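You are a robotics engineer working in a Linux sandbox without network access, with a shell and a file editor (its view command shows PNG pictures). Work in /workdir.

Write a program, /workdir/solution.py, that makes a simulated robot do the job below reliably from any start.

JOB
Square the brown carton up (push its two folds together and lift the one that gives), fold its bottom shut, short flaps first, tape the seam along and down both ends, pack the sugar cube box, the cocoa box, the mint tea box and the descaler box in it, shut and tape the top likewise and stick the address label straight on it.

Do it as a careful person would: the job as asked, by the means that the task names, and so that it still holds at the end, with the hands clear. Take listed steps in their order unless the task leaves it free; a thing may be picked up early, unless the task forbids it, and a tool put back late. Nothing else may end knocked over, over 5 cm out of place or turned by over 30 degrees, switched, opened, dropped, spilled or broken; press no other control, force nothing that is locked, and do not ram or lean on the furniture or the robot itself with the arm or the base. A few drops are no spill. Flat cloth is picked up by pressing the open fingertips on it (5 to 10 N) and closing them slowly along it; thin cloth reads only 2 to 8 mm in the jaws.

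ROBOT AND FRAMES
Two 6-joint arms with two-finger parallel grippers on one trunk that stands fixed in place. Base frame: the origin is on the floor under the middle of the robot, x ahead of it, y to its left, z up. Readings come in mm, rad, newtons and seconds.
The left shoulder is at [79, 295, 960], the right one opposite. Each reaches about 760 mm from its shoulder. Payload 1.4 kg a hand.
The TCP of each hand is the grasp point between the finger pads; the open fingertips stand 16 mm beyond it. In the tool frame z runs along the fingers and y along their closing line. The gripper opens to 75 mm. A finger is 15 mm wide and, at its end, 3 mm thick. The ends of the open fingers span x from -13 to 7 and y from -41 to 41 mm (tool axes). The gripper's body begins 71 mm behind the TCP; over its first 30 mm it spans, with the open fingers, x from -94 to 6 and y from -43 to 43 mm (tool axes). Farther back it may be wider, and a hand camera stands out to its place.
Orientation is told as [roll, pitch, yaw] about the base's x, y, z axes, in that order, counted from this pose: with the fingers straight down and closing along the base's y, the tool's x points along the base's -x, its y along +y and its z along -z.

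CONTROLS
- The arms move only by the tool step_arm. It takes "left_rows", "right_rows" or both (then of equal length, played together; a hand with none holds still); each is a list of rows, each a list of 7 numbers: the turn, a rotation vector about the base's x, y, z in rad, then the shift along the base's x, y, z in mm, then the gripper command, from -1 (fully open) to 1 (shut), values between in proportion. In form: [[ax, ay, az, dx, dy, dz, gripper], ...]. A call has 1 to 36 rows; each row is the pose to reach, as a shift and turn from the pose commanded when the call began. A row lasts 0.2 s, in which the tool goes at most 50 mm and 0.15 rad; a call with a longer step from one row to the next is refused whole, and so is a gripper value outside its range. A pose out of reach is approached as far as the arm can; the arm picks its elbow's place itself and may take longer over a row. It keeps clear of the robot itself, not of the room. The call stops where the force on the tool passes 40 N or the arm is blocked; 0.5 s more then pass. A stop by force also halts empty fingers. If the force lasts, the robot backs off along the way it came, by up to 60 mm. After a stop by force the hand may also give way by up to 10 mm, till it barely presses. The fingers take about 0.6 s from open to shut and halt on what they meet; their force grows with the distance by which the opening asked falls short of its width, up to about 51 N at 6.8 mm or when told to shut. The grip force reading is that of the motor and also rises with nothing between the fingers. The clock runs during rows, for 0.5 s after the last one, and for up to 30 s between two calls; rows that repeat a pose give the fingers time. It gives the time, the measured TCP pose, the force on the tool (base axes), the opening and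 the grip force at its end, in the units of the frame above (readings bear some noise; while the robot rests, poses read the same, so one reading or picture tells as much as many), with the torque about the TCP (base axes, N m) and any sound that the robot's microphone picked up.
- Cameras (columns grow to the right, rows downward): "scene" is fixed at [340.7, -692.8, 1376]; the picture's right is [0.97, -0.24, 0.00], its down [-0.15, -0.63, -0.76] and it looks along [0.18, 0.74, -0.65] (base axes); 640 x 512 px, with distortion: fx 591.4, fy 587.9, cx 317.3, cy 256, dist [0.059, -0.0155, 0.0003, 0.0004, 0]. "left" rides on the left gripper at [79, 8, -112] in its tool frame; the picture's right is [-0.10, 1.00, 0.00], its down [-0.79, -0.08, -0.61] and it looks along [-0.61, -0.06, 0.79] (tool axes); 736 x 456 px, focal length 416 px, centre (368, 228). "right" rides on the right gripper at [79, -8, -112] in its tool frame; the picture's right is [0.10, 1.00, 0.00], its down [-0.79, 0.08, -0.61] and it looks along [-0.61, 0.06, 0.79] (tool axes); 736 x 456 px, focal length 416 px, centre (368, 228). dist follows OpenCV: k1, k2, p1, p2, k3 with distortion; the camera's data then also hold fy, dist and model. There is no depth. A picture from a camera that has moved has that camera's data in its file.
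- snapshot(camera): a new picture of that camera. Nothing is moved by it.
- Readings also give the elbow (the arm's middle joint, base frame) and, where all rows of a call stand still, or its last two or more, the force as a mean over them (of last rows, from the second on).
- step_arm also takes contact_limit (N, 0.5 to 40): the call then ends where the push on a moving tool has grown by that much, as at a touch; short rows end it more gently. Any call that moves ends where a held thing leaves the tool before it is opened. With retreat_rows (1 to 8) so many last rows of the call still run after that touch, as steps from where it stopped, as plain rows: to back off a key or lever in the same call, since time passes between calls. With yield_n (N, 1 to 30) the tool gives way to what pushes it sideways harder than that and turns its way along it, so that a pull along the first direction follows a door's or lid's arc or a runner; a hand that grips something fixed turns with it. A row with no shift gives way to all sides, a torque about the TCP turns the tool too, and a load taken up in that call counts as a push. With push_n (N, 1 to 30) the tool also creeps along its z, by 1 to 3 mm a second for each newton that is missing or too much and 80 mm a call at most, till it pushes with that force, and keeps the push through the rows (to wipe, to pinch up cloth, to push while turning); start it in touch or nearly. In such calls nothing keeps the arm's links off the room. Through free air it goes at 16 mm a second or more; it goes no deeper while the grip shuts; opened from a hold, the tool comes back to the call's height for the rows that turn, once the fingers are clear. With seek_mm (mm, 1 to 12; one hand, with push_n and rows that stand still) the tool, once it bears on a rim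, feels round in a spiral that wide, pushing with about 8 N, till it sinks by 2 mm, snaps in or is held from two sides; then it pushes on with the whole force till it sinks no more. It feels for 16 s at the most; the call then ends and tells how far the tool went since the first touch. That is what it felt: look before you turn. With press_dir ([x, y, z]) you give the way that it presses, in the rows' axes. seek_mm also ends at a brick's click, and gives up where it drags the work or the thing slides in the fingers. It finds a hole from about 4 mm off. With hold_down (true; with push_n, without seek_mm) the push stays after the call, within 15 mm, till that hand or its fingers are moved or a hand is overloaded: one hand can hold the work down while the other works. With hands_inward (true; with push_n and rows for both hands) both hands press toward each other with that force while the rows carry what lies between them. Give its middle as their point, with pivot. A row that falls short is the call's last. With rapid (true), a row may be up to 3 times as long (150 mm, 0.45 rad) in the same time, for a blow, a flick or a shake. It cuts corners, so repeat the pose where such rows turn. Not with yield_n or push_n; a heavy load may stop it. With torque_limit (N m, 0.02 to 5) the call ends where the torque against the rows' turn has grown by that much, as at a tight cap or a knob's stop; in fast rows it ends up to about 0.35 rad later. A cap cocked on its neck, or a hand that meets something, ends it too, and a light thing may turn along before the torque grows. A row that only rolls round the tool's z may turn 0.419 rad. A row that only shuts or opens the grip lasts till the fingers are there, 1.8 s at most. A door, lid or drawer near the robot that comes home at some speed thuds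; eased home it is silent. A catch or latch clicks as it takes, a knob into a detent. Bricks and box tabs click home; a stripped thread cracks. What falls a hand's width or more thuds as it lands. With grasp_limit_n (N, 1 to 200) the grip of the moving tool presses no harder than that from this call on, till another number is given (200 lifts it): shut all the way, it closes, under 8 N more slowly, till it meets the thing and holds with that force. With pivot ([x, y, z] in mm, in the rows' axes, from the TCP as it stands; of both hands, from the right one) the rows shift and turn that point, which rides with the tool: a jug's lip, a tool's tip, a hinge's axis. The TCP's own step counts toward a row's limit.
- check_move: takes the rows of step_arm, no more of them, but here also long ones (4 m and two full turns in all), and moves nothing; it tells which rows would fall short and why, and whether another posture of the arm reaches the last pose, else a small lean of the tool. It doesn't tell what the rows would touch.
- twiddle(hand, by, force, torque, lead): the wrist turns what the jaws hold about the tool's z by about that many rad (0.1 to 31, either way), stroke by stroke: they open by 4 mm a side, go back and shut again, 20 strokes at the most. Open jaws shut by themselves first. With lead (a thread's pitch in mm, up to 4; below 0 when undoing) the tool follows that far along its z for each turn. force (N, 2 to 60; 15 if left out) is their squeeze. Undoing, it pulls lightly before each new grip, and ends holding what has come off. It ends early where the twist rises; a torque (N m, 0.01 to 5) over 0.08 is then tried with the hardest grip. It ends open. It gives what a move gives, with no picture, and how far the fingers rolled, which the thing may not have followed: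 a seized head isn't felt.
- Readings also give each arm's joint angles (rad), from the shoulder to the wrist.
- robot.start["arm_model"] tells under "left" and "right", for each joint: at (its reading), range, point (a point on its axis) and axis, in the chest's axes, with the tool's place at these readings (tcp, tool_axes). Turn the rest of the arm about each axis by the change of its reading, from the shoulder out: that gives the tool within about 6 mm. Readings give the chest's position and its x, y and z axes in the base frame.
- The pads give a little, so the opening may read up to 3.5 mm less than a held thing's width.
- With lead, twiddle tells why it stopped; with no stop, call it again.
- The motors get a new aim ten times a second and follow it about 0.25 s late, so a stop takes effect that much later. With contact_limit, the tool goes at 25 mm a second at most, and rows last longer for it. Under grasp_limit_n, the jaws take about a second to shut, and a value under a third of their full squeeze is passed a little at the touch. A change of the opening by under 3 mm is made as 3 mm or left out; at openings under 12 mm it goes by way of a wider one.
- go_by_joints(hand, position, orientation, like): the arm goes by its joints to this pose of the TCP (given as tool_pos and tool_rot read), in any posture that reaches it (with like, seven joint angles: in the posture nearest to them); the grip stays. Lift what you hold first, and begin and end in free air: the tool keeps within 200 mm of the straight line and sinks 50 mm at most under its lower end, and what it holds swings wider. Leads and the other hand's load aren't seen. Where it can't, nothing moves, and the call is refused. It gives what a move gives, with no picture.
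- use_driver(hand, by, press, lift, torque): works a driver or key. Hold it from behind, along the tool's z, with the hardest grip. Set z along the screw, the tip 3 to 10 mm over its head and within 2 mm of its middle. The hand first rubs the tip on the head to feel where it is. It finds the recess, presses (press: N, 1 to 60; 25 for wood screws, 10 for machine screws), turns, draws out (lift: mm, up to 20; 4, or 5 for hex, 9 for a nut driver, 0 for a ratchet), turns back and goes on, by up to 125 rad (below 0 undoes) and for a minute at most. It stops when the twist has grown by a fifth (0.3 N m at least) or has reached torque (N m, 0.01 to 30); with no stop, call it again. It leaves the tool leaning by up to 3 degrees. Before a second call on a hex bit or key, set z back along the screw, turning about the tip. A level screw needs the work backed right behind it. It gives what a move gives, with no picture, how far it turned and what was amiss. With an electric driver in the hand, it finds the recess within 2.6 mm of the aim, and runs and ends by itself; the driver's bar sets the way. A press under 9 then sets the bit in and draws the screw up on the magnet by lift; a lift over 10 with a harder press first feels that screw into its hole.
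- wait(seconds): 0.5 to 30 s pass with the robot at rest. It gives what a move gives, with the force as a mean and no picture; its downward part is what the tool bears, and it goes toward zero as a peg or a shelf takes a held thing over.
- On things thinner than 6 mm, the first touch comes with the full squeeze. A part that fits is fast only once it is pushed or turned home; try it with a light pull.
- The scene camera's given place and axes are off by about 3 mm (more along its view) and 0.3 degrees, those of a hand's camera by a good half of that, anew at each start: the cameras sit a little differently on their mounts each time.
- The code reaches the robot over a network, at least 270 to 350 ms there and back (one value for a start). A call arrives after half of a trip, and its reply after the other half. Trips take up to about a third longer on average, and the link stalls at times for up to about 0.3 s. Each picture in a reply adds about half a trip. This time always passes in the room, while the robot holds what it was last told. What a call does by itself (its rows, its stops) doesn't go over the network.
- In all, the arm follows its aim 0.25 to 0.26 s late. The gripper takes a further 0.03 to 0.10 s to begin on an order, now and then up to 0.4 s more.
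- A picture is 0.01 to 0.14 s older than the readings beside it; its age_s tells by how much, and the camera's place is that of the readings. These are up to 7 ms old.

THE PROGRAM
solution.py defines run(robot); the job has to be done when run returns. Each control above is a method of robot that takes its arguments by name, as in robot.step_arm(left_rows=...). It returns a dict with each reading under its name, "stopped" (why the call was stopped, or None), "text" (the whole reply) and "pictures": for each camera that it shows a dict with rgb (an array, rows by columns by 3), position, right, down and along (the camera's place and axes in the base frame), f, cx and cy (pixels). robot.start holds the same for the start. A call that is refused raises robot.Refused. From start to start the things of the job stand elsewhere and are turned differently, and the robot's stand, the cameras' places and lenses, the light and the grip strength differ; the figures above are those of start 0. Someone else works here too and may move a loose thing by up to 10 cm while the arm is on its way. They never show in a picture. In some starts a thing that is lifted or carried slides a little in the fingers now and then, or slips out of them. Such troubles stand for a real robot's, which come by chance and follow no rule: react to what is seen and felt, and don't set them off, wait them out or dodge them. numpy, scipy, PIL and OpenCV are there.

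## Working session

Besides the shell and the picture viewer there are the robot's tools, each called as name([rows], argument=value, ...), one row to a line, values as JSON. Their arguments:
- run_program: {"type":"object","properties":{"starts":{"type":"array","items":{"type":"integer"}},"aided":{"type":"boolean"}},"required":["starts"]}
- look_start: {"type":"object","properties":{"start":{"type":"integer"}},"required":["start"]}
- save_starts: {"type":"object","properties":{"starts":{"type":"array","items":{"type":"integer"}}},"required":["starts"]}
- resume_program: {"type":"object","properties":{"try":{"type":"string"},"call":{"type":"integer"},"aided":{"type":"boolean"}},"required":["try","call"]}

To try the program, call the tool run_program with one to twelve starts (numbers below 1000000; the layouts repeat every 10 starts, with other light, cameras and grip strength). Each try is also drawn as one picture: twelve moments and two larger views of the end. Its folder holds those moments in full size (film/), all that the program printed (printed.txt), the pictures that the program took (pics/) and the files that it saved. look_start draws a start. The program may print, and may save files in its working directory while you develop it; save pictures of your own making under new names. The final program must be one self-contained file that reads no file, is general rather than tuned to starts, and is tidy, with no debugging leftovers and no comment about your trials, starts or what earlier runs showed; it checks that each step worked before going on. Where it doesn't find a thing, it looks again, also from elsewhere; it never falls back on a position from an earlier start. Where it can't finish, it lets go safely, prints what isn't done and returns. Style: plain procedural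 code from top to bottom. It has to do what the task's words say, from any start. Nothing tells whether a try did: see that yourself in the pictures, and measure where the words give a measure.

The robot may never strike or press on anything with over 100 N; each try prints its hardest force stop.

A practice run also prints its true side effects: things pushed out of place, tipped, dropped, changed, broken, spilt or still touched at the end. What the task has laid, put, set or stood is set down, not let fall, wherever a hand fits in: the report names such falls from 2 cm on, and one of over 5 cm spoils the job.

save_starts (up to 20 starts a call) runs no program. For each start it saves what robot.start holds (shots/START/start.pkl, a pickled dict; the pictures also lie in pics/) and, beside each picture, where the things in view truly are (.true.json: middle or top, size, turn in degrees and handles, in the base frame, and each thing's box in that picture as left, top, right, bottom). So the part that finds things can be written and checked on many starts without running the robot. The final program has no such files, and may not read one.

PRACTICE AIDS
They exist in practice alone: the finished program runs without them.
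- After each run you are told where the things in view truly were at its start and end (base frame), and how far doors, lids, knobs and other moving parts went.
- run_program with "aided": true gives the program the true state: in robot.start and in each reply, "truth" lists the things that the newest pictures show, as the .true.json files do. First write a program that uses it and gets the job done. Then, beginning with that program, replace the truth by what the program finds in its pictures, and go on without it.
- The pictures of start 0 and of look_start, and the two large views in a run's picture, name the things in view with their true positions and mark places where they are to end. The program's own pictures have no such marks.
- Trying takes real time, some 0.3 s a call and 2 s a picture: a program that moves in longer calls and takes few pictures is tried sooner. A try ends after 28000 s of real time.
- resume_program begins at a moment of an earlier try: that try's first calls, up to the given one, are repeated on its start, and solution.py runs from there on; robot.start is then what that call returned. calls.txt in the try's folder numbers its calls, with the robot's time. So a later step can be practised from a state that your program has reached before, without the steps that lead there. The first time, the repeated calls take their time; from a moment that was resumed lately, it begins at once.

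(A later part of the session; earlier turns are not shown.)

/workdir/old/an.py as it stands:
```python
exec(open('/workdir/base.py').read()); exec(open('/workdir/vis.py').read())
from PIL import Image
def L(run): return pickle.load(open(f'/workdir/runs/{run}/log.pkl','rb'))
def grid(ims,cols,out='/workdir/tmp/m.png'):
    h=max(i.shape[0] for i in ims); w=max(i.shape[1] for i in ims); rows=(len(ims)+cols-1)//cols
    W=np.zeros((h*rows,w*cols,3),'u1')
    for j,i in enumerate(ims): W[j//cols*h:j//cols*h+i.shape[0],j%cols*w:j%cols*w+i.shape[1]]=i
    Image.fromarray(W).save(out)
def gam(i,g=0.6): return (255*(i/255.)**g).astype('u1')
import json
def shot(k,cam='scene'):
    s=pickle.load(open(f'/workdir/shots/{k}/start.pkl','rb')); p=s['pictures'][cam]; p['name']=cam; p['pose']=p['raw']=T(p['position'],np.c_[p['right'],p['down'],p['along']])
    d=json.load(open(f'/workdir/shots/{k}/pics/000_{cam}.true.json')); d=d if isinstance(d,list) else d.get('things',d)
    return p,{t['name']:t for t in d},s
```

```bash
cd /workdir; cat core.py
```

```text
"""Make up the brown carton, pack the four boxes in it, tape it shut and label it.

Lengths are in mm, angles in rad and forces in N. Poses are 4 x 4 matrices in the base frame.
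"""
from functools import lru_cache
from itertools import product
from types import SimpleNamespace
import cv2
import numpy as np
from scipy.optimize import least_squares
from scipy.sparse.csgraph import dijkstra
from scipy.spatial import ConvexHull
from scipy.spatial.distance import cdist
from scipy.spatial.transform import Rotation

# All that the program knows of the robot and of the things on the table.
G=SimpleNamespace()
class Trouble(Exception):
    """A step has not gone as it should."""
def require(condition,complaint):
    if not condition: raise Trouble(complaint)

#### Geometry
PI=np.pi
EX,EY,EZ=np.eye(3)
TABLE=750.
CORNERS=np.array(list(product((0.,1.),repeat=3)))
rad=np.radians
norm=np.linalg.norm
def rot(v): return cv2.Rodrigues(np.asarray(v,float))[0]
def rotvec(R): return Rotation.from_matrix(R).as_rotvec()
def Rx(a):
    c,s=np.cos(a),np.sin(a); return np.array([[1,0,0],[0,c,-s],[0,s,c]])
def Ry(a):
    c,s=np.cos(a),np.sin(a); return np.array([[c,0,s],[0,1,0],[-s,0,c]])
def Rz(a):
    c,s=np.cos(a),np.sin(a); return np.array([[c,-s,0],[s,c,0],[0,0,1]])
def unit(v): return np.asarray(v,float)/norm(v)
def azimuth(v): return np.arctan2(v[1],v[0])
def pose(place,R=np.eye(3)):
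    M=np.eye(4); M[:3,:3]=R; M[:3,3]=place; return M
def inv(M): return pose(-M[:3,:3].T@M[:3,3],M[:3,:3].T)
def ap(M,points):
    """Apply a pose to points."""
    return np.asarray(points,float)@M[:3,:3].T+M[:3,3]
def shift(M,d): return pose(M[:3,3]+d,M[:3,:3])
def nudge(x):
    """Small pose change from a shift and a turn, the turn in mm on a lever of 200 mm."""
    return pose(x[:3],rot(np.asarray(x[3:6])/200))
def slid(M,dx,dy,turn=0.,about=(0,0,0)):
    """M slid on the table and turned about the upright through one of its own points."""
    p=ap(M,about); return pose(p+[dx,dy,0],Rz(turn))@pose(-p)@M
def blend(A,B,t): return pose(A[:3,3]+(B[:3,3]-A[:3,3])*t,rot(rotvec(B[:3,:3]@A[:3,:3].T)*t)@A[:3,:3])
def apart(A,B):
    """Distance and angle between two poses."""
    return norm(B[:3,3]-A[:3,3]),norm(rotvec(B[:3,:3]@A[:3,:3].T))
def alike(A,B,distance,angle): return all(np.less(apart(A,B),(distance,angle)))
def slab(corner,a,b,c): return corner+CORNERS@np.array([a,b,c])
def block(low,high): return low+CORNERS*np.subtract(high,low)
def cloud(slabs,step=12.):
    """Points that fill these slabs."""
    points=[]
    for s in slabs:
        sides=s[[4,2,1]]-s[0]
        grid=np.meshgrid(*[np.linspace(0,1,int(norm(v)/step)+2) if norm(v)>5 else [0.5] for v in sides])
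        points.append(s[0]+np.reshape(grid,(3,-1)).T@sides)
    return np.concatenate(points)
def slab_gap(points,slabs):
    """Least distance from the points to the slabs; below zero inside one."""
    gaps=[]
    for s in slabs:
        sides=s[[4,2,1]]-s[0]; size=norm(sides,axis=1); d=abs((points-s.mean(0))@sides.T/size)-size/2
        gaps.append((norm(np.maximum(d,0),axis=1)+np.minimum(d.max(1),0)).min())
    return min(gaps)

#### The arms
SIDE={'left':1.,'right':-1.}
OTHER={'left':'right','right':'left'}
DOWN=np.diag([-1.,1,-1])
LIMITS=np.array([[-2.583,3.019],[-1.536,2.059],[0.45,3.054],[-1.536,1.536],[0.035,3.107],[-2.059,2.059]])
# Joint stiffness in N m per rad, and how far friction holds each joint behind its aim.
STIFFNESS=np.array([80,80,80,10,10,10.])
FRICTION=np.array([4,11,9,10,9,7])/1000
# A joint that is held farther than this from its aim counts as blocked.
GREATEST_FLEX=np.array([0.2,0.2,0.2,0.21,0.39,0.39])
# The upper front corners of the two blocks that make up the robot's trunk.
TRUNK=np.array([[157,330,863],[103,330,950.]])
# The middle of the fingertips, and their edge on the camera's side, in the tool frame.
TIP=np.array([-3,0,16.])
NAIL=np.array([7,0,16.])
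def shoulder(h): return np.array([60,300*SIDE[h],960.])
def chain(h,q):
    """Nominal tool pose, and the places of the joints and of the wrist motor."""
    s=-SIDE[h]; R=Rz(s*q[0]); joints=[shoulder(h)+R@[20,0,0]]
    for angle,link in zip(q[1:4],([0,0,264],[-60,0,245],[0,0,74])):
        R=R@Ry(angle); joints.append(joints[-1]+R@link)
    joints.append(joints[-1]-R[:,0]*52); R=R@Rx(s*(q[4]-PI/2))@Rz(s*q[5])
    return pose(joints[3]+R@[44,0,166.3],R),joints
def forward(h,q): return chain(h,q)[0]
def inverse(h,M):
    """Nominal joint angles for a tool pose, or None."""
    s=-SIDE[h]; wrist=ap(M,[-44,0,-166.3])-shoulder(h); swing=azimuth(wrist); R=Rz(-swing)@M[:3,:3]
    pitch=(np.arctan2(R[0,2],R[2,2])+0.5)%(2*PI)-0.5; lean=-np.arcsin(np.clip(R[1,2],-1,1))
    roll=azimuth(((Ry(pitch)@Rx(lean)).T@R)[:,0])
    r=np.hypot(wrist[0],wrist[1])-20-74*np.sin(pitch); z=wrist[2]-74*np.cos(pitch); forearm=np.hypot(245,60)
    c=(r*r+z*z-264**2-forearm**2)/(2*264*forearm)
    if abs(c)>1: return None
    bend=np.arccos(c); upper=np.arctan2(r,z)-np.arctan2(forearm*np.sin(bend),264+forearm*c); elbow=bend+np.arctan2(60,245)
    return np.array([s*swing,upper,elbow,pitch-upper-elbow,PI/2+s*lean,s*roll])
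def posed(h,q,errors=None):
    """True tool pose at these joint readings."""
    e=G.errors[h] if errors is None else errors
    return pose(shoulder(h))@nudge(e[6:12])@pose(-shoulder(h))@forward(h,q+e[:6]/200)
def angles(h,M):
    """Joint readings at which the tool truly has this pose, or None."""
    e=G.errors[h]; q=inverse(h,pose(shoulder(h))@inv(nudge(e[6:12]))@pose(-shoulder(h))@M)
    return None if q is None else q-e[:6]/200
def room(h,*poses):
    """How far the joints stay from their limits, and the wrist and its camera from the trunk, in these poses; below zero out of reach."""
    least=9.
    for M in poses:
        q=angles(h,M)
        if q is None: return -1.
        centres=abs(ap(M,[[80,0,-114],[-44,0,-166]])); trunk=norm(np.maximum(centres-TRUNK[:,None],0),axis=2)-[28,41]
        least=min(least,(q-LIMITS[:,0]).min(),(LIMITS[:,1]-q).min(),trunk.min()/100)
    return least
def toward(h,M,d):
    """M shifted by d, or by as much of that as the arm can reach."""
    return next((shift(M,d*t) for t in np.linspace(1,0.1,10) if room(h,shift(M,d*t))>0.03),M)
def jacobian(h,q,point):
    """Metres that a point of the tool goes for each rad of each joint."""
    moved=np.array([ap(forward(h,q+d),point) for d in np.eye(6)*1e-5])
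    return (moved-ap(forward(h,q),point)).T*100
def flex(h,M,force,point):
    """How far each joint's aim must lie ahead for the tool to push with this force, and the share that this is of what is allowed."""
    offsets=jacobian(h,angles(h,M),point).T@force/STIFFNESS
    return offsets,(abs(offsets)/GREATEST_FLEX).max()
def press(h,M,force,point=TIP):
    """The aim that makes the soft arm push with this force, or as hard as it may, while its tool is held at M."""
    q=angles(h,M)
    if q is None or not np.any(force): return M
    offsets,strain=flex(h,M,force,point); return posed(h,q+offsets/max(1,strain))
def facing(heading,tilt,roll=0.):
    """Tool axes with the fingers tilted from straight down toward a heading."""
    return Rz(heading)@Ry(-tilt)@Rz(roll)@DOWN
def tip(place,R,point=TIP):
    """Tool pose that puts a point of the tool at a place."""
    return pose(place-R@point,R)
def touch(place,normal,R):
    """Tool pose whose shut fingertips just reach a surface."""
    m=abs(R.T@normal); return tip(place+normal*(m[0]*10+m[1]*3.3),R)
def reading(h): return pose(G.last[h+'_tool_pos'],Rotation.from_euler('xyz',G.last[h+'_tool_rot']).as_matrix()@DOWN)
def joints(h): return np.delete(G.last[h+'_joint angles'],2)
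def here(h): return posed(h,joints(h))
def width(h): return G.last[h+'_gripper_width']

#### Moving
def forget_aim(h):
    """Take the arm's present pose for its aim."""
    G.sent[h]=reading(h); G.q[h]=joints(h); G.aim[h]=here(h); G.lag[h]=np.zeros(6); G.trim[h]=np.zeros(6)
def command(h,M):
    """The pose to send so that the tool truly gets to M, against joint friction and its load."""
    q=angles(h,M); require(q is not None,f'a pose is out of reach of the {h} arm')
    G.lag[h]=np.clip(G.lag[h]+4*(q-G.q[h]),-FRICTION,FRICTION); G.q[h]=q
    weight,centre=G.weight[h]; sag=jacobian(h,q,centre)[2]*weight/STIFFNESS if weight else 0
    return forward(h,np.clip(q+G.lag[h]+G.trim[h]+sag,LIMITS[:,0]+0.01,LIMITS[:,1]-0.01))
def steps(A,B,stride,turn): return max(1,int(np.ceil(max(np.divide(apart(A,B),(stride,turn))))))
def play(paths,openings={},**options):
    """Send the hands through these poses, one a row, with these openings."""
    rows={h:[] for h in paths}; sent=dict(G.sent); count=len(next(iter(paths.values())))
    widths={h:np.broadcast_to(openings.get(h,G.opening[h]),count) for h in paths}
    for i in range(count):
        new={h:command(h,path[i]) for h,path in paths.items()}; n=max(steps(sent[h],new[h],48,0.145) for h in paths)
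        for h in paths:
            rows[h]+=[(blend(sent[h],new[h],(j+1)/n),widths[h][i]) for j in range(n)]; G.aim[h]=paths[h][i]
        sent.update(new)
    for i in range(0,len(next(iter(rows.values()))),36):
        call={}
        for h in paths:
            A=G.sent[h]; part=rows[h][i:i+36]; G.sent[h],G.opening[h]=part[-1]
            call[h+'_rows']=[np.r_[rotvec(M[:3,:3]@A[:3,:3].T),M[:3,3]-A[:3,3],1-w/37.5].round(5).tolist() for M,w in part]
        G.last=G.robot.step_arm(**call,**options); G.heard+=G.last['text'].partition('heard:')[2].partition('\n')[0]
        if G.last['stopped'] or 'out of reach' in G.last['text']:
            for h in paths: forget_aim(h); G.adrift.add(h)
            raise Trouble(f"a move was cut short ({G.last['stopped'] or 'out of reach'})")
def listen():
    """The sounds that have been heard since this was last asked."""
    sounds,G.heard=G.heard,''; return sounds
def anchor(h):
    """Make the arm's aim known again after a move that was cut short."""
    M=forward(h,G.q[h]); turn=Rotation.from_matrix(M[:3,:3]@DOWN).as_euler('xyz'); G.adrift.discard(h)
    try: G.last=G.robot.go_by_joints(hand=h,position=M[:3,3].tolist(),orientation=turn.tolist())
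    except G.robot.Refused: return
    G.sent[h]=M; G.lag[h]=np.zeros(6); G.trim[h]=np.zeros(6)
def move(stride,turn=None,hold=0,openings={},**goals):
    """Go straight through a pose or a list of poses for each hand, by at most stride and turn a row."""
    goals={h:[G.aim[h]]+(way if isinstance(way,list) else [way]) for h,way in goals.items()}
    paths={h:[] for h in goals}; turn=turn or min(0.13,stride*0.005)
    for k in range(1,len(next(iter(goals.values())))):
        n=max(steps(way[k-1],way[k],stride,turn) for way in goals.values())
        for h,way in goals.items(): paths[h]+=[blend(way[k-1],way[k],(i+1)/n) for i in range(n)]
    play({h:path+path[-1:]*hold for h,path in paths.items()},openings)
def miss(h,point=TIP):
    """From where a point of the tool should be to where it is."""
    return ap(here(h),point)-ap(G.aim[h],point)
def settle(*hands,within=1.5,point=TIP):
    """In free air, take out what the hands are off their aims."""
    for _ in range(3):
        off=[h for h in hands if norm(miss(h,point))>within or apart(here(h),G.aim[h])[1]>within*0.012]
        if not off: return
        for h in off:
            error=G.q[h]-joints(h); lag=np.where(abs(error)>0.003,np.sign(error)*FRICTION,G.lag[h]); onward=lag*G.lag[h]>0
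            G.trim[h]=np.clip(G.trim[h]+np.where(onward,error,error/2),-0.06,0.06); G.lag[h]=np.where(onward,G.lag[h],lag*0.6)
        play({h:[G.aim[h]]*2 for h in off})
def grip(h,opening,**options):
    try: play({h:[G.aim[h]]*5},{h:opening},**options)
    except Trouble: anchor(h); play({h:[G.aim[h]]*5},{h:opening},**options)
def wait(seconds): G.last=G.robot.wait(seconds=seconds)

#### Keeping clear
FINGER=np.array([(7,0,16),(-13,0,16),(7,3.5,16),(-13,3.5,16),(7,0,-71),(7,23,-62),(7,23,-71),(7,6,-8),(-62,0,-48),(-62,0,-71),(-62,23,-62),(-62,23,-71)],float)
HAND_BALLS=np.array([(-3,0,0,12),(-22,0,-42,36),(-44,0,-85,62),(-44,0,-150,38),(-44,0,-205,42),(80,0,-114,28),(30,0,-158,14)],float)
def hand_parts(w):
    """Convex pieces of a hand that is open by w: fingers, their slides, body, motor, camera, bracket and wrist."""
    parts=[FINGER*[1,s,1]+[0,s*w/2,0] for s in(1,-1)]
    for s in(1,-1): parts+=[block((-96,s*w/2,-72),(-36,s*(w/2+24),-50)),block((-36,s*(w/2+23),-80),(8,s*(w/2-39),-62))]
    parts+=[block((-94,-43,-101),(6,43,-71)),block((-76,-32,-240),(-12,32,-100)),block((62,-24,-132),(98,24,-96))]
    return parts+[slab(np.array([-12,-6,-198]),(82,0,65),(0,12,0),(0,0,16)),block((-84,-45,-290),(-4,45,-200))]
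@lru_cache(None)
def hand_planes(w): return [np.unique(ConvexHull(part).equations.round(4),axis=0) for part in hand_parts(w)]
def hand_gaps(M,w,points):
    """How far each point is from a hand, up to 99."""
    local=ap(inv(M),points); gaps=np.full(len(points),99.); near=np.flatnonzero((abs(local-[0,0,-135])<[150,110,205]).all(1))
    for planes in hand_planes(round(w)): gaps[near]=np.minimum(gaps[near],(local[near]@planes[:,:3].T+planes[:,3]).max(1))
    return gaps
def hand_height(M,w):
    """Height over the table of a hand's lowest part, the fingers aside."""
    return ap(M,np.concatenate(hand_parts(w)[2:]))[:,2].min()-TABLE
def carried(h,M): return np.c_[ap(M,G.load[h][:,:3]),G.load[h][:,3]]
def links(h,q):
    """Balls (centre, radius) round the links of an arm."""
    at=chain(h,q)[1]; centres=[a+(b-a)*t for a,b,n in zip(at,at[1:],(5,5,1,1)) for t in np.arange(1,n+1)/n]
    return np.c_[centres,(40,40,40,40,56,40,40,40,40,40,42,36)]
def balls_gap(a,b): return (cdist(a[:,:3],b[:,:3])-a[:,3:]-b[:,3]).min()
def arm_balls(h,q,w):
    M=posed(h,q); hand=np.c_[ap(M,HAND_BALLS[:,:3]),HAND_BALLS[:,3]]; hand[:2,3]+=w/2
    return np.r_[hand,links(h,q),carried(h,M)]
def obstacles():
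    """Points of all that the arms must keep clear of, and where each thing's points begin."""
    groups=[cloud(solids(name),15) for name in G.things]+[cloud([block((x-29,-y,z-100),(x-25,y,z-25)) for x,y,z in TRUNK],25)]
    if G.carton: groups.append(cloud(panels(G.carton)))
    return np.concatenate(groups),np.cumsum([0]+[len(g) for g in groups[:-1]])
def clearances(h,q,w,things):
    """Distances of an arm and its load from each thing, from the table and from the other arm."""
    points,first=things; M=posed(h,q); load=carried(h,M); balls=np.r_[links(h,q),load]
    gaps=np.minimum((cdist(points,balls[:,:3])-balls[:,3]).min(1),hand_gaps(M,w,points))
    height=(load[:,2]-load[:,3]-TABLE+5).min(initial=hand_height(M,w))
    own=arm_balls(h,q,w); other=arm_balls(OTHER[h],G.q[OTHER[h]],width(OTHER[h]))
    return np.r_[np.minimum.reduceat(gaps,first),height,balls_gap(own,other)]
def route(h,goal,w):
    """Joint angles to pass through on the way to a pose, by a lazy search over lifted and backed-off postures."""
    things=obstacles(); ends=[G.q[h],angles(h,goal)]; given=[clearances(h,q,w,things) for q in ends]
    def lack(q):
        """By how much a posture comes too near to something; near the ends of the way, their own gaps must do."""
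        need=np.minimum(28,np.min([gaps+50*abs(q-end).max() for gaps,end in zip(given,ends)],0))-3
        return (need-clearances(h,q,w,things)).max()
    def toll(a,b):
        worst=0.
        for q in np.linspace(a,b,int(abs(a-b).max()/0.04)+2)[1:]:
            worst=max(worst,lack(q))
            if worst>25: return 100.
        return (worst/7)**2
    if toll(*ends)<0.05: return np.array(ends)
    random=np.random.default_rng(G.tries); stops=[]
    for t,up in product((0.25,0.5,0.75),(60,120,190)): stops+=[shift(M,EZ*up) for M in(blend(G.aim[h],goal,t),posed(h,ends[0]*(1-t)+ends[1]*t))]
    for M in(G.aim[h],goal):
        inward=unit((shoulder(h)-M[:3,3])*[1,1,0])
        for back,up,near in((40,0,0),(90,0,0),(0,50,0),(0,110,0),(0,180,0),(50,60,0),(80,130,0),(0,80,60),(0,160,80)):
            stops.append(shift(M,-M[:3,2]*back+EZ*up+inward*near))
    for _ in range(70):
        place=random.uniform([250,-80,930],[520,420,1130])*[1,SIDE[h],1]
        stops.append(pose(place,facing(*random.uniform([-1.2,0,-1.2],[0.4,1.2,1.2])*[SIDE[h],1,1])))
    nodes=np.array(ends+[q for q in(angles(h,M) for M in stops if room(h,M)>0.06) if lack(q)<3])
    cost=cdist(nodes,nodes,'chebyshev')+0.05; known=np.zeros(cost.shape,bool)
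    while True:
        onward=dijkstra(cost+1e3*~known*(known.sum()>700),indices=1,return_predecessors=True)[1]; way=[0]
        while way[-1]!=1: way.append(onward[way[-1]])
        new=[edge for edge in zip(way,way[1:]) if not known[edge]]
        if not new: break
        i,j=new[-1 if 1 in new[-1] else 0]; known[i,j]=known[j,i]=True; cost[i,j]=cost[j,i]=cost[i,j]+toll(nodes[i],nodes[j])
    log('  route',h,len(way)-2,known.sum()//2,'lack %.0f'%(7*max(toll(nodes[i],nodes[j]) for i,j in zip(way,way[1:]))**.5),worst_lack(h,nodes[way],w,things,given,ends))
    require(max(toll(nodes[i],nodes[j]) for i,j in zip(way,way[1:]))<13,f'the {h} arm has no free way'); return nodes[way]
def travel(openings={},**goals):
    """Take each hand in turn to its pose, round all that is in the way."""
    for h,M in goals.items():
        require(room(h,M)>0,f'a pose is out of reach of the {h} arm')
        if h in G.adrift: anchor(h)
        opening=openings.get(h,G.opening[h]); way=route(h,M,max(width(h),opening)); path=[]
        for a,b in zip(way,way[1:]):
            leg=[posed(h,a),posed(h,b)]
            while max(steps(A,B,42,0.13) for A,B in zip(leg,leg[1:]))>1:
                leg=[posed(h,q) for q in np.linspace(a,b,len(leg)+1+len(leg)//6)]
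            path+=leg[1:]+leg[-1:]
        half=len(path)//2; path+=path[-1:]*max(0,4-half)
        play({h:path},{h:[G.opening[h]]*half+[opening]*(len(path)-half)})
def park(*hands): travel(**{h:posed(h,G.park[h]) for h in hands or SIDE if abs(G.q[h]-G.park[h]).max()>0.01})
```

```bash
cd /workdir; grep -v fold_lean runs/150_start77/dbg.txt | awk '/^== 9/{p=1} p' | tr -s ' ' | cut -c1-260 | head -120; grep SAVED runs/150_start77/dbg.txt runs/150_start74/dbg.txt runs/150_start73/dbg.txt | head -40
```

```text
== 9 tape the seam 55s 14:31:27
#204 t=590 R [ 426.1 -453.7 959.4] e=[ 0.1 -1. -2.1] F=[ 5.7 -3.5 0.1] w=75.0; 
 locate tape gun ['right'] [-1. -5.2 0. ] seen 0.93 agree 0.89 fill 0.97 doubt 0.2
 SEE tape gun [ 658. -428. 779.] 36 err [2.3 2.3 0. ] 0.2
#206 t=596 R [ 483.9 -514.4 840.6] e=[-1.8 -0.6 -1.4] F=[-2.8 1.4 0.5] w=49.9; 
#207 t=597 R [ 482.8 -514.2 781.9] e=[-3. -0.4 -2.1] F=[-0.2 0.2 2.5] w=49.9; 
#208 t=599 R [ 483.9 -513.8 781. ] e=[-1.7 0. -3. ] F=[ 2.2 -0.9 -0.9] w=49.9; 
#209 t=600 R [ 485.8 -514. 782.7] e=[ 0.3 -0.1 -1.3] F=[-1.6 1.4 -0.9] w=49.9; 
#210 t=601 R [ 485.3 -514.7 772.9] e=[-0.1 -0.9 0.9] F=[-0.4 0.3 1.7] w=49.9; 
#211 t=603 R [ 485.3 -513.6 771.8] e=[-0.2 0.3 -0.2] F=[0.2 0.1 1.9] w=21.9; 
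#212 t=605 R [ 487.7 -512.9 807.8] e=[ 2.3 1.1 -4.2] F=[ 0.5 -0.7 -7.3] w=21.9; 
 route right 2 18 lack 0 
#213 t=615 R [ 627.4 -192.3 1174.1] e=[-0.6 1.6 2.1] F=[ 0.6 0.6 -1.4] w=21.9; 
#214 t=616 R [ 627.1 -192.1 1174.1] e=[-0.8 1.8 2.1] F=[-0.2 -0.4 -3.1] w=21.9; 
 route left 1 4 lack 0 
#215 t=622 L [ 454.8 -58.5 1015.7] e=[-0. -0.6 3.5] F=[-5.6 5.2 -2.9] w=75.0; 
 gun aside 7 score 16.2
#217 t=625 R [ 639.9 -192.9 1088.6] e=[-0.2 2.1 5.7] F=[ 1.3 0. -2.4] w=21.9; 
 carton ['scene'] [0.5 0.2] [ 0.5 -0. -1.1 0.5 1.6 0.3] seen 0.27 agree 1.00 doubt 0.6 cover 11432
 SEE carton [492. -88. 877.] 140 sk 88 [ 42 102 43 99 0 0 0 0] err [-1.6 0. 0.6] 0.6 true sk 88 [ 43 101 43 100 0 0 0 0] tilt 0
#219 t=628 L [ 455.2 -58.5 1011.3] e=[ 0.3 -0.6 -1. ] F=[-1.7 1.5 1. ] w=75.0; 
#220 t=629 L [455.4 -58.7 987.2] e=[ 0.3 -0.6 -7.3] F=[ 6.8 -4.9 3.9] w=75.0; 
#221 t=630 L [454.5 -56.6 996.7] e=[-0.3 1.4 2.5] F=[ 5. -4.6 3.3] w=75.0; 
#222 t=632 L [453.7 -57.1 996. ] e=[-1.2 0.9 1.8] F=[ 2.2 -1.6 -0.1] w=75.0; 
#223 t=633 L [454.9 -57.1 999.7] e=[0.1 0.8 5.5] F=[-5.2 5. -3.3] w=75.0; 
#224 t=634 L [456. -57.8 982.5] e=[ 3.4 -2.2 6.1] F=[-3.1 2.9 -1.6] w=72.0; 
#225 t=636 L [457.1 -57. 972.5] e=[12.1 -8.7 23.2] F=[ 1.3 -0.7 5. ] w=65.1; 
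#226 t=638 L [456.6 -56.5 960. ] e=[ 20.1 -16.8 37. ] F=[-1.1 1. 6.4] w=54.1; 
#227 t=640 L [456. -56.6 949.8] e=[ 25.8 -23. 45.2] F=[-3.4 2.3 6.6] w=44.9; 
#228 t=641 L [456.5 -55.4 940.4] e=[ 32.8 -28.2 51.6] F=[ 2.5 -3.8 12.7] w=37.3; 
#229 t=642 L [454.3 -54.8 937.9] e=[ 37.1 -34. 60.4] F=[ 2.4 -0.7 13.4] w=34.7; 
 carton ['scene'] [-1.6 -0. ] [-0.2 -0. ] seen 0.20 agree 0.98 doubt 0.7 cover 7569
 straddle 2.3503244792472855 43.55533716875433
#231 t=645 R [ 625.8 -179.1 1070.4] e=[ 2.6 1.7 -2.7] F=[ 7.1 -0.6 -3.7] w=21.9; 
#232 t=646 R [ 623.3 -180.8 1072.1] e=[ 0.1 0.1 -0.9] F=[ 0.9 0.5 -5.4] w=21.9; 
#233 t=647 R [ 623. -181.7 1073. ] e=[-0.2 -0.9 0. ] F=[ 1.7 -0.3 -6.1] w=21.9; 
#234 t=651 R [ 612.9 -170.8 1072.2] e=[ 21.6 -21.4 21.9] F=[ 4.8 -2.7 -2.8] w=21.9; ['heard: rip']
 roll [ -0.2 -110.2 5.9] 0
 touch [ -0.2 -110.2 5.9]
#235 t=654 R [ 614.1 -171. 1103.2] e=[ 22.3 -21.8 15.4] F=[ 4. -3. -7.3] w=21.9; ['heard: rip, rip']
 roll [ -1.2 -109.6 37.4] 1
#236 t=656 R [ 610.4 -170.1 1111.6] e=[ 17.4 -19.9 12.5] F=[ 7. -2. -4.] w=21.9; 
 roll [ 0.2 -110.1 44.8] 1
#237 t=657 R [ 608.4 -167.4 1121.5] e=[ 15.1 -16.9 14.8] F=[ 3.6 -2.2 -6.1] w=21.9; 
 roll [ 1.7 -106.1 54.7] 0
#238 t=659 R [ 596.9 -157.7 1123.8] e=[ 6.3 -5.9 26.4] F=[ 4.3 -0.2 -1.4] w=21.9; ['heard: rip']
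 roll [ -2.2 -81.9 59.3] 1
#239 t=662 R [ 576.3 -145.3 1122.7] e=[ 4.1 -2. 65. ] F=[ 5.2 -1.6 5.2] w=21.9; ['heard: rip']
 roll [ -6.6 -63.4 57.1] 5
#240 t=664 R [ 558.2 -123.5 1122.9] e=[ 7.3 -1.9 67.3] F=[ 3.9 -0.7 3.7] w=21.9; ['heard: rip']
 roll [ 0.4 -38.4 56.6] 5
#241 t=666 R [ 534.4 -103.2 1122.4] e=[ 7.6 0.1 68.4] F=[ 4.5 -1.1 4.6] w=21.9; ['heard: rip']
 roll [ 0.2 -8. 56. ] 5
#242 t=670 L [444.9 -48.4 977.2] e=[ 1.5 -0.1 -2.1] F=[ 4.4 -3.2 -0.7] w=34.3; 
 route left 1 7 lack 2 
#243 t=674 L [560.1 55.7 982.3] e=[2. 1.9 0.8] F=[-1.6 -0.8 0.1] w=0.0; 
#244 t=679 R [ 461.2 -43.5 1122.7] e=[13.6 3.3 87.9] F=[ 3.4 -0.9 4.5] w=21.9; ['heard: rip, rip']
 roll [-3. 24. 55.3] 7
#245 t=684 R [ 394.3 14.7 1101.3] e=[14.1 6.5 89.8] F=[ 2.5 -0.2 5. ] w=21.9; ['heard: rip, rip']
 roll [-2.9 51.9 53.7] 8
#246 t=689 R [ 335.5 67.7 1062.5] e=[10.5 5.3 71.3] F=[ 0.1 -1.1 4.1] w=21.9; ['heard: rip, rip']
 roll [-2.2 79.7 54. ] 10
#247 t=691 R [ 330.1 72.1 1064.8] e=[ 6.1 -2.1 44.8] F=[-1.3 -3.9 -0.9] w=21.9; 
 roll [ 0. 85.6 57.1] 10
#248 t=695 L [546.2 -47.8 957.2] e=[ 6.6 6. 14.7] F=[1.3 1.1 2.1] w=0.0; ['the left forearm leant on something, up to 7 N']
#249 t=696 L [544.3 -49.4 950. ] e=[4.7 4.4 7.4] F=[-0.8 2.2 2.4] w=0.0; ['the left forearm leant on something, up to 9 N']
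#250 t=697 L [540.5 -52.1 941.8] e=[ 0.8 1.7 -1. ] F=[-3.2 3.5 2.9] w=0.0; ['the left forearm leant on something, up to 10 N']
#251 t=698 L [539.1 -52.4 941.1] e=[-0.7 1.4 -1.7] F=[-3.2 3.1 2.4] w=0.0; ['the left forearm leant on something, up to 9 N']
#252 t=702 L [539.4 -51.8 930.7] e=[ 19.4 -21.2 84.3] F=[-5.3 3.7 14.2] w=0.0; ['the left forearm leant on something, up to 10 N', 'heard: rip']
#253 t=704 R [ 335.5 66.8 1059.7] e=[ 5.3 -5.5 28.3] F=[-1.5 -0.1 -1. ] w=21.9; ['the left forearm leant on something, up to 8 N']
 roll [-1.7 72.6 58.2] 11
#254 t=705 R [ 335.9 66.6 1059.7] e=[ 5.1 -6.5 27.1] F=[-4.6 -5.2 -4. ] w=21.9; ['the left forearm leant on something, up to 7 N']
 roll [-1.4 72.2 58.2] 11
#255 t=706 R [ 334.1 68.2 1058.4] e=[ 5.4 -7.9 25.5] F=[ -3.2 -10.8 -2.2] w=21.9; ['the left forearm leant on something, up to 8 N']
 roll [-1.4 74.5 57.1] 12
#256 t=707 R [ 333.6 69. 1057.8] e=[ 9.2 -11.9 25.3] F=[-2.7 -9.9 -2.3] w=21.9; ['the left forearm leant on something, up to 9 N']
 roll [-3. 75.1 57.1] 14
#257 t=708 R [ 333.6 69. 1057.8] e=[ 11.6 -16.3 24.9] F=[ -2.1 -10.9 -2.7] w=21.9; ['right hand out of reach, approached as far as the arm can: row 1 (row 1: the arm would meet the other arm; short by 5.0 mm and 0.0 rad)', 'the left forearm leant on something,
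TROUBLE a move was cut short (out of reach) [('tape', 1217), ('run_gun', 1197), ('round_edge', 1179), ('roll', 1169), ('move', 202)]
#258 t=710 R [ 334.7 67.1 1056.1] e=[ 1.2 -1.9 -1.9] F=[0.5 0.7 1.8] w=21.9; ['the left forearm leant on something, up to 8 N']
#259 t=712 L [523.1 -71.4 938.4] e=[-5.3 -5.8 6.4] F=[-11.3 5.6 0.4] w=0.0; R [ 341.7 57. 1050. ] e=[ 7.4 -10.3 -6.5] F=[-0.8 -2.9 -4.3] w=21.9; ['the left forearm leant on something, up to 8 N', 'heard: rip']
#260 t=714 L [518.3 -38.8 941. ] e=[-12. -13.3 -11.4] F=[ 1.7 -1.3 -1.3] w=0.0; ['the left forearm leant on something, up to 5 N']
#261 t=716 L [522.5 3.8 955.9] e=[ -9. -10.8 -17.2] F=[12.7 -2.6 1.5] w=0.0; 
#262 t=718 L [523.7 42.6 980.1] e=[ -9.2 -12.1 -13.2] F=[-13.4 -0.2 -2.6] w=0.0; 
#263 t=720 R [ 337.4 65.9 1102.2] e=[ 2.6 -1.2 1.4] F=[ 0.5 0.7 -8. ] w=21.9; 
 route right 4 207 lack 0 
#264 t=737 R [ 360.3 -332.1 1007.2] e=[-114.8 178.3 193. ] F=[-5.2 0.7 -7.8] w=21.9; ['heard: snap']
#265 t=741 R [ 486.1 -514.7 819.3] e=[ 0.8 -0.8 2.3] F=[ 0.6 0.4 -3.3] w=21.9; 
#266 t=743 R [ 487.4 -515.4 795.9] e=[ 2.1 -1.6 3.9] F=[ 1. -0.2 -3.6] w=21.9; 
#267 t=744 R [ 485.1 -512.1 791.1] e=[-0.3 1.8 -0.9] F=[-2.8 0.6 -2.4] w=21.9; 
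#268 t=745 R [ 485.2 -513.2 791.1] e=[-0.3 0.7 -0.9] F=[-4.7 3.8 -3.5] w=21.9; 
#269 t=747 R [ 490. -516.3 781.1] e=[ 4.8 -2.5 6.1] F=[-2. 0.8 -1.3] w=21.9; 
#270 t=749 R [ 489.8 -516.2 772.7] e=[ 4.6 -2.4 0.7] F=[-4.4 2.7 2.1] w=21.9; 
#271 t=752 R [ 490. -516.8 773.7] e=[ 4.8 -3. 1.7] F=[ 0.1 0. -0.1] w=49.9; 
#272 t=753 R [ 482.8 -512.3 834.6] e=[-2.9 1.7 -7.4] F=[-0.3 0.6 -3. ] w=49.9; 
#273 t=759 L [ 233.8 514.5 1001.2] e=[ 3.1 -6.4 -6.6] F=[3. 2.3 2.5] w=0.0; 
#274 t=763 R [ 171.9 -428.7 990.1] e=[-1.7 0.7 -1.6] F=[ 2. -2.2 0.9] w=49.9; 
 carton ['scene'] [-1.4 0.2] [ 0.4 -0.2 4.4 1.2 -0.5 0.7] seen 1.00 agree 0.86 doubt 0.3 cover 48838
 carton ['scene'] [-1.4 0.5] [ 0.4 -0.2] seen 1.00 agree 0.91 doubt 0.3 cover 49189
 carton ['scene'] [-1.4 0.2] [ 0.4 -0.2 4.4 1.2 -0.5 0.7] seen 1.00 agree 0.86 doubt 0.3 cover 48838
 SEE carton [490. -88. 877.] 140 sk 87 [90 90 90 90 0 0 0 0] err [-3.5 0.5 0.7] 0.9 true sk 87 [90 90 90 90 1 0 0 0] tilt 1
 locate cocoa box ['scene'] [-0.1 0. -0. ] seen 0.82 agree 1.00 fill 0.88 doubt 0.7
 SEE cocoa box [398. 219. 770.] -14 err [-2.1 -1.1 0. ] -0.2
 locate sugar cube box ['scene'] [0.1 0. 0. ] seen 0.84 agree 1.00 fill 0.99 doubt 0.7
 SEE sugar cube box [403. 126. 768.] 2 err [-2.4 -0.6 0. ] -0.0
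 locate descaler box ['scene'] [-0.1 0. -0. ] seen 0.91 agree 1.00 fill 0.99 doubt 0.9
 SEE descaler box [524. 239. 765.] 16 err [-1.9 -0.7 0. ] 0.2
 locate mint tea box ['scene'] [-0.2 -0.6 0. ] seen 0.22 agree 1.00 fill 0.98 doubt 1.6
 locate label ['scene'] [-0. 0. -0.] seen 1.00 agree 1.00 fill 0.95 doubt 0.6
 SEE label [686. 151. 825.] -10 err [-2.1 -1. 0. ] 0.5
#277 t=770 R [ 427.5 -458.6 960.1] e=[ 2. -1.3 -1.3] F=[-4.9 1.6 -2.5] w=74.8; 
 locate tape gun ['right'] [ 5.6 -2.9 0. ] seen 0.93 agree 0.89 fill 0.97 doubt 0.2
 SEE tape gun [ 663. -430. 779.] 37 err [3. 4.3 0. ] 0.6
#279 t=776 R [ 490.4 -519.4 841.2] e=[-1.1 -2.6 -0.7] F=[-3.2 2.7 0.8] w=49.9; 
#280 t=778 R [ 487.3 -518.2 780.6] e=[-4.3 -1.3 -3.3] F=[-2.1 1.6 1.8] w=49.9; 
#281 t=779 R [ 491. -515.6 782.2] e=[-0.4 1.3 -1.8] F=[-3.2 2.5 1. ] w=49.9; 
#282 t=780 R [ 493.1 -518.1 784.6] e=[ 1.8 -1.2 0.6] F=[-0.4 0.9 -0.7] w=49.9; 
#283 t=781 R [ 492.7 -517.9 784.6] e=[ 1.4 -1. 0.6] F=[ 1.5 -1.1 -0.6] w=49.9; 
#284 t=783 R [ 490. -516.1 772.5] e=[-1.5 0.9 0.5] F=[ 1.1 -0.5 1.5] w=49.9; 
#285 t=784 R [ 491.8 -517.2 771.8] e=[ 0.5 -0.3 -0.2] F=[-0.4 -0.7 0.9] w=49.9; 
runs/150_start77/dbg.txt:SAVED 0 call 60
runs/150_start77/dbg.txt:SAVED 1 call 62
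runs/150_start77/dbg.txt:SAVED 2 call 101
runs/150_start77/dbg.txt:SAVED 3 call 118
runs/150_start77/dbg.txt:SAVED 4 call 133
runs/150_start77/dbg.txt:SAVED 5 call 147
runs/150_start77/dbg.txt:SAVED 6 call 172
runs/150_start77/dbg.txt:SAVED 7 call 185
runs/150_start77/dbg.txt:SAVED 8 call 203
runs/150_start74/dbg.txt:SAVED 0 call 60
runs/150_start74/dbg.txt:SAVED 1 call 64
runs/150_start74/dbg.txt:SAVED 2 call 161
runs/150_start74/dbg.txt:SAVED 3 call 177
runs/150_start73/dbg.txt:SAVED 0 call 61
runs/150_start73/dbg.txt:SAVED 1 call 63
runs/150_start73/dbg.txt:SAVED 2 call 100
runs/150_start73/dbg.txt:SAVED 3 call 114
runs/150_start73/dbg.txt:SAVED 4 call 156
runs/150_start73/dbg.txt:SAVED 5 call 171
runs/150_start73/dbg.txt:SAVED 6 call 197
runs/150_start73/dbg.txt:SAVED 7 call 209
runs/150_start73/dbg.txt:SAVED 8 call 224
runs/150_start73/dbg.txt:SAVED 9 call 379
runs/150_start73/dbg.txt:SAVED 10 call 409
runs/150_start73/dbg.txt:SAVED 11 call 437
runs/150_start73/dbg.txt:SAVED 12 call 450
runs/150_start73/dbg.txt:SAVED 13 call 469
runs/150_start73/dbg.txt:SAVED 14 call 490
runs/150_start73/dbg.txt:SAVED 15 call 507
runs/150_start73/dbg.txt:SAVED 16 call 524
runs/150_start73/dbg.txt:SAVED 17 call 539
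runs/150_start73/dbg.txt:SAVED 18 call 576
runs/150_start73/dbg.txt:SAVED 19 call 590
runs/150_start73/dbg.txt:SAVED 20 call 590
runs/150_start73/dbg.txt:SAVED 21 call 659
runs/150_start73/dbg.txt:SAVED 22 call 681
runs/150_start73/dbg.txt:SAVED 23 call 695
runs/150_start73/dbg.txt:SAVED 24 call 724
```

```bash
cd /workdir; cat an.py; grep -n "def arm_shadow" -A22 sight.py; grep -n "GUN_BALLS=\|GUN_SOLIDS=\|HUB=" sight.py core.py; for d in runs/1[2-5]*_start*/; do n=$(grep -c "leant on" $d/dbg.txt); [ $n -gt 0 ] && echo $d $n $(grep -o "the [a-z]* [a-z]* leant" $d/dbg.txt | sort | uniq -c | tr -s ' \n' ' '); done
```

```text
for f in ('core','sight','steps','main','dev'): exec(compile(open(f'/workdir/{f}.py').read(),f,'exec'))
import json
DEV.truth={}
from PIL import Image
def log(*a):
    if VERB: print(*a)
VERB=True
def fresh():
    G.__dict__.update(errors={'left':np.zeros(18),'right':np.zeros(18),'scene':np.zeros(6)},gains={},things={},carton=None,load={h:np.zeros((0,4)) for h in SIDE},sizes={n:np.array(b[1],float) for n,b in BOXES.items()})
def shot(k,cam='scene'):
    s=pickle.load(open(f'/workdir/shots/{k}/start.pkl','rb')); fresh(); G.last=s
    G.robot=SimpleNamespace(snapshot=lambda camera: s); p=snap(cam)
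    d=json.load(open(f'/workdir/shots/{k}/pics/000_{cam}.true.json')); d=d if isinstance(d,list) else d.get('things',d)
    return p,{t['name']:t for t in d},s
def L(run): return pickle.load(open(f'/workdir/runs/{run}/log.pkl','rb'))
def grid(ims,cols,out='/workdir/tmp/m.png'):
    h=max(i.shape[0] for i in ims); w=max(i.shape[1] for i in ims); rows=(len(ims)+cols-1)//cols
    W=np.zeros((h*rows,w*cols,3),'u1')
    for j,i in enumerate(ims): W[j//cols*h:j//cols*h+i.shape[0],j%cols*w:j%cols*w+i.shape[1]]=i
    Image.fromarray(W).save(out)
def gam(i,g=0.6): return (255*(i/255.)**g).astype('u1')
def draw(p,parts,img=None,col=(0,255,0)):
    if img is None: img=gam(p['rgb']); img[~p['open']]=img[~p['open']]//2+np.array([60,0,60],'u1')
    i,j,t,n=outline(p,parts,4)
    for u in project(p,between(parts,i,j,t)): cv2.circle(img,(u*4).astype(int).clip(-9999,9999).tolist(),3,col,-1,cv2.LINE_AA,2)
    return img
def small(i,f): return cv2.resize(i,None,fx=f,fy=f,interpolation=cv2.INTER_AREA)
def restore(e):
    vars(G).update(pickle.loads(e['G'])); p=dict(e['p']); n=p['rgb'].shape[:2]; p['open']=np.unpackbits(e['open'])[:n[0]*n[1]].reshape(n)>0; DEV.truth=e['truth']
    if not hasattr(G,'drawings'): G.drawings=np.zeros((512,640),bool)
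    return p
def plot(curves,size=(440,260)):
    img=np.full((size[1],size[0],3),255,'u1'); X=np.degrees(np.arange(-1.6,2.3,0.03))
    def at(x,y): return np.c_[(np.asarray(x)+95)/230*size[0],size[1]-(np.asarray(y)+100)/340*size[1]].astype('i4')
    for a in(-90,-45,0,45,90): cv2.polylines(img,[at([a,a],[-100,240])],0,(200,200,200))
    for y in(0,100): cv2.polylines(img,[at([-95,135],[y,y])],0,(200,200,200))
    for j,col in enumerate([(255,0,0),(0,160,0),(0,0,255),(0,0,0)]): cv2.polylines(img,[at(X,curves[j])],0,col)
    return img
97:def arm_shadow(p,h,q):
98-    """What an arm and its load hide in a picture."""
99-    M=posed(h,q); parts=hand_parts(width(h)); balls=carried(h,M)
100-    if p['name']==h: parts=parts[:7]
101-    else:
102-        forearm=pose(chain(h,q)[1][1],Rz(-SIDE[h]*q[0])@Ry(q[1]+q[2]))
103-        balls=np.r_[balls,links(h,q),[np.r_[shoulder(h),55]],[np.r_[ap(forearm,[-60,0,z]),35] for z in(20,65,110,155)]]
104-    return paint(p,[ap(M,part) for part in parts],balls)
105-def snap(name):
106-    """A new picture, with its camera's true pose and the pixels that the arms leave open."""
107-    p=G.robot.snapshot(camera=name)['pictures'][name]; p['name']=name; p['given']=pose(p['position'],np.c_[p['right'],p['down'],p['along']])
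108-    if name in SIDE: p['given']=inv(reading(name))@p['given']; p['joints']=joints(name)
109-    p['pose']=camera_pose(p); grow=9 if name=='scene' else 21
110-    p['open']=cv2.dilate(sum(arm_shadow(p,h,joints(h)) for h in SIDE),np.ones((grow,grow),'u1'))==0
111-    keep_picture(p)
112-    return p
113-def balanced(p,blur): return cv2.GaussianBlur(p['rgb'].astype('f4'),(0,0),blur)*G.gains[p['name']].astype('f4')
114-def coloured(p,colour):
115-    """Where a picture has this colour."""
116-    image=balanced(p,1.)+0.03; shares=image/image.sum(2,keepdims=True)
117-    nearest=cdist(shares.reshape(-1,3),list(HUES.values())).argmin(1).reshape(shares.shape[:2]); names=list(HUES)
118-    if colour=='white': return (nearest==0)&(image.min(2)>1.25)
119-    return np.isin(nearest,[names.index(n) for n in(('card','tape') if colour=='card' else(colour,))])
sight.py:8:HUB=np.array([-105.5,59,0])
sight.py:9:GUN_BALLS=np.array([(0,0,0,30),(-50,15,0,38),(-105,59,0,62),(-180,32,0,22),(-230,32,0,22),(-280,32,0,22)],float)
sight.py:10:GUN_SOLIDS=[block((-295,20,-15),(-160,45,15)),block((-60,-14,-29),(14,45,29)),*[ap(pose(HUB,Rz(a)),block((-51,-21,-29),(51,21,29))) for a in np.arange(4)*PI/4]]
runs/142_start67/ 5 5 the left forearm leant
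runs/148_start61/ 2 2 the left forearm leant
runs/150_start77/ 64 64 the left forearm leantgrep: runs/140_start51//dbg.txt: No such file or directory
bash: [: -gt: unary operator expected
grep: runs/141_start51//dbg.txt: No such file or directory
bash: [: -gt: unary operator expected
grep: runs/144_start69//dbg.txt: No such file or directory
bash: [: -gt: unary operator expected
```

```bash
cd /workdir; grep -v fold_lean runs/150_start73/dbg.txt | grep -B14 -m1 TROUBLE | tr -s ' ' | cut -c1-330; echo; grep -v fold_lean runs/142_start67/dbg.txt | grep -B2 -A2 "leant" | tr -s ' ' | cut -c1-200|head -20; ls runs/150_start77/ runs/150_start77/film runs/150_start77/pics | head -60; grep -h "^#25[0-7] " -A0 runs/150_start77/calls.txt | head; sed -n 250,253p runs/150_start77/calls.txt
```

```text
#272 t=796 R [ 322.2 82.3 1065. ] e=[ 6.3 -2.6 37.1] F=[ 0.2 -2.8 -0.5] w=21.8; 
 roll [ 1.3 85.6 57.5] 8
#273 t=799 L [524.9 -51.8 948.9] e=[0.7 2. 6.2] F=[ 6.1 -0.9 1.8] w=0.0; 
#274 t=800 L [524.7 -53.9 944.2] e=[ 0.4 -0.1 1.6] F=[-0.1 -0.3 -0.1] w=0.0; 
#275 t=802 L [523.2 -54.4 941.1] e=[-1.1 -0.6 -1.7] F=[-3.9 3.2 0. ] w=0.0; 
#276 t=803 L [523.7 -54.6 940.4] e=[-0.6 -0.8 -2.4] F=[-6.1 1.7 -1. ] w=0.0; 
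#277 t=806 L [524.5 -52.1 931.3] e=[ 21.8 -22.8 85.9] F=[-3.9 0.6 12.9] w=0.0; 
#278 t=808 R [ 318.6 86.4 1067. ] e=[ 4.3 -1.6 29.7] F=[1. 0.1 0.9] w=21.8; 
 roll [ 6. 90.9 59. ] 5
#279 t=809 R [ 313.1 88.5 1067. ] e=[ 4.5 -0.1 27.5] F=[ 2. 4.1 -0.6] w=21.8; 
 roll [ 4.4 96.2 59. ] 2
#280 t=810 R [ 306.5 90.7 1066.4] e=[ 3.4 0.5 26.2] F=[ 1.8 4.3 -1.2] w=21.8; 
 roll [ 2. 102.7 58.3] 1
#281 t=811 R [ 300.8 93. 1065.8] e=[ 3.3 -0.7 25.6] F=[-1.4 -2.5 -0.9] w=21.8; ['right hand out of reach, approached as far as the arm can: row 1 (row 1: the arm would meet the other arm; short by 4.0 mm and 0.0 rad)']
TROUBLE a move was cut short (out of reach) [('tape', 1217), ('run_gun', 1197), ('round_edge', 1179), ('roll', 1169), ('move', 202)]

#257 t=702 R [ 325.3 74.8 1064.4] e=[ 4.1 2.7 42.9] F=[ 0.5 -2.2 0.3] w=21.8; 
 roll [ 1.1 89.8 56.8] 7
#258 t=706 L [536.8 -55.3 956.8] e=[-1.4 -1. 14.2] F=[ 0.9 -0.1 3.1] w=0.0; ['the left forearm leant on something, up to 6 N']
#259 t=707 L [538.7 -54.3 947.2] e=[0.6 0. 4.5] F=[-2.6 1.7 1.4] w=0.0; ['the left forearm leant on something, up to 6 N']
#260 t=708 L [537.7 -53.7 943.4] e=[-0.4 0.6 0.7] F=[-5.3 2.2 2.6] w=0.0; ['the left forearm leant on something, up to 6 N']
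#261 t=712 L [537.8 -50.9 927.6] e=[ 19.3 -19.7 81.1] F=[-4.9 2. 13.7] w=0.0; ['the left forearm leant on something, up to 6 N']
#262 t=713 R [ 330.5 70.4 1060. ] e=[ 6.4 -1.8 26.7] F=[-1.2 -0.1 -0.9] w=21.8; 
 roll [-1.3 78.1 58.3] 8
#263 t=715 R [ 328.8 71.4 1059.9] e=[ 5.5 -2.5 25.9] F=[-0.8 -3.9 -2.1] w=21.8; 
 roll [-1.1 79.9 58.2] 8
#264 t=716 R [ 327.5 73.2 1059.6] e=[ 8.3 -5.2 25. ] F=[-0.7 -6.8 -1. ] w=21.8; ['the left forearm leant on something, up to 4 N']
 roll [-1.3 82.3 57.7] 9
#265 t=717 R [ 321.2 81.9 1060.3] e=[ 6. -1.1 25.8] F=[-1.4 -4.1 -1.9] w=21.8; ['heard: rip']
runs/150_start77/:
calls.txt
dbg.txt
film
film.png
log.pkl
pics
printed.txt
solution.py
st_0.pkl
st_1.pkl
st_2.pkl
st_3.pkl
st_4.pkl
st_5.pkl
st_6.pkl
st_7.pkl
st_8.pkl

runs/150_start77/film:
00_0s.png
01_90s.png
02_168s.png
03_362s.png
04_523s.png
05_643s.png
06_864s.png
07_996s.png
08_1111s.png
09_1285s.png
10_1327s.png
11_1502s.png

runs/150_start77/pics:
000_left.json
000_left.png
000_right.json
000_right.png
000_scene.json
000_scene.png
001_scene.json
001_scene.png
005_scene.json
005_scene.png
006_scene.json
006_scene.png
007_right.json
007_right.png
011_right.json
011_right.png
014_right.json
014_right.png
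016_right.json
016_right.png
019_right.json
019_right.png
021_right.json
021_right.png
024_right.json
024_right.png
250 697.2 s step_arm
251 698.5 s step_arm
252 702.1 s step_arm
253 703.6 s step_arm
```

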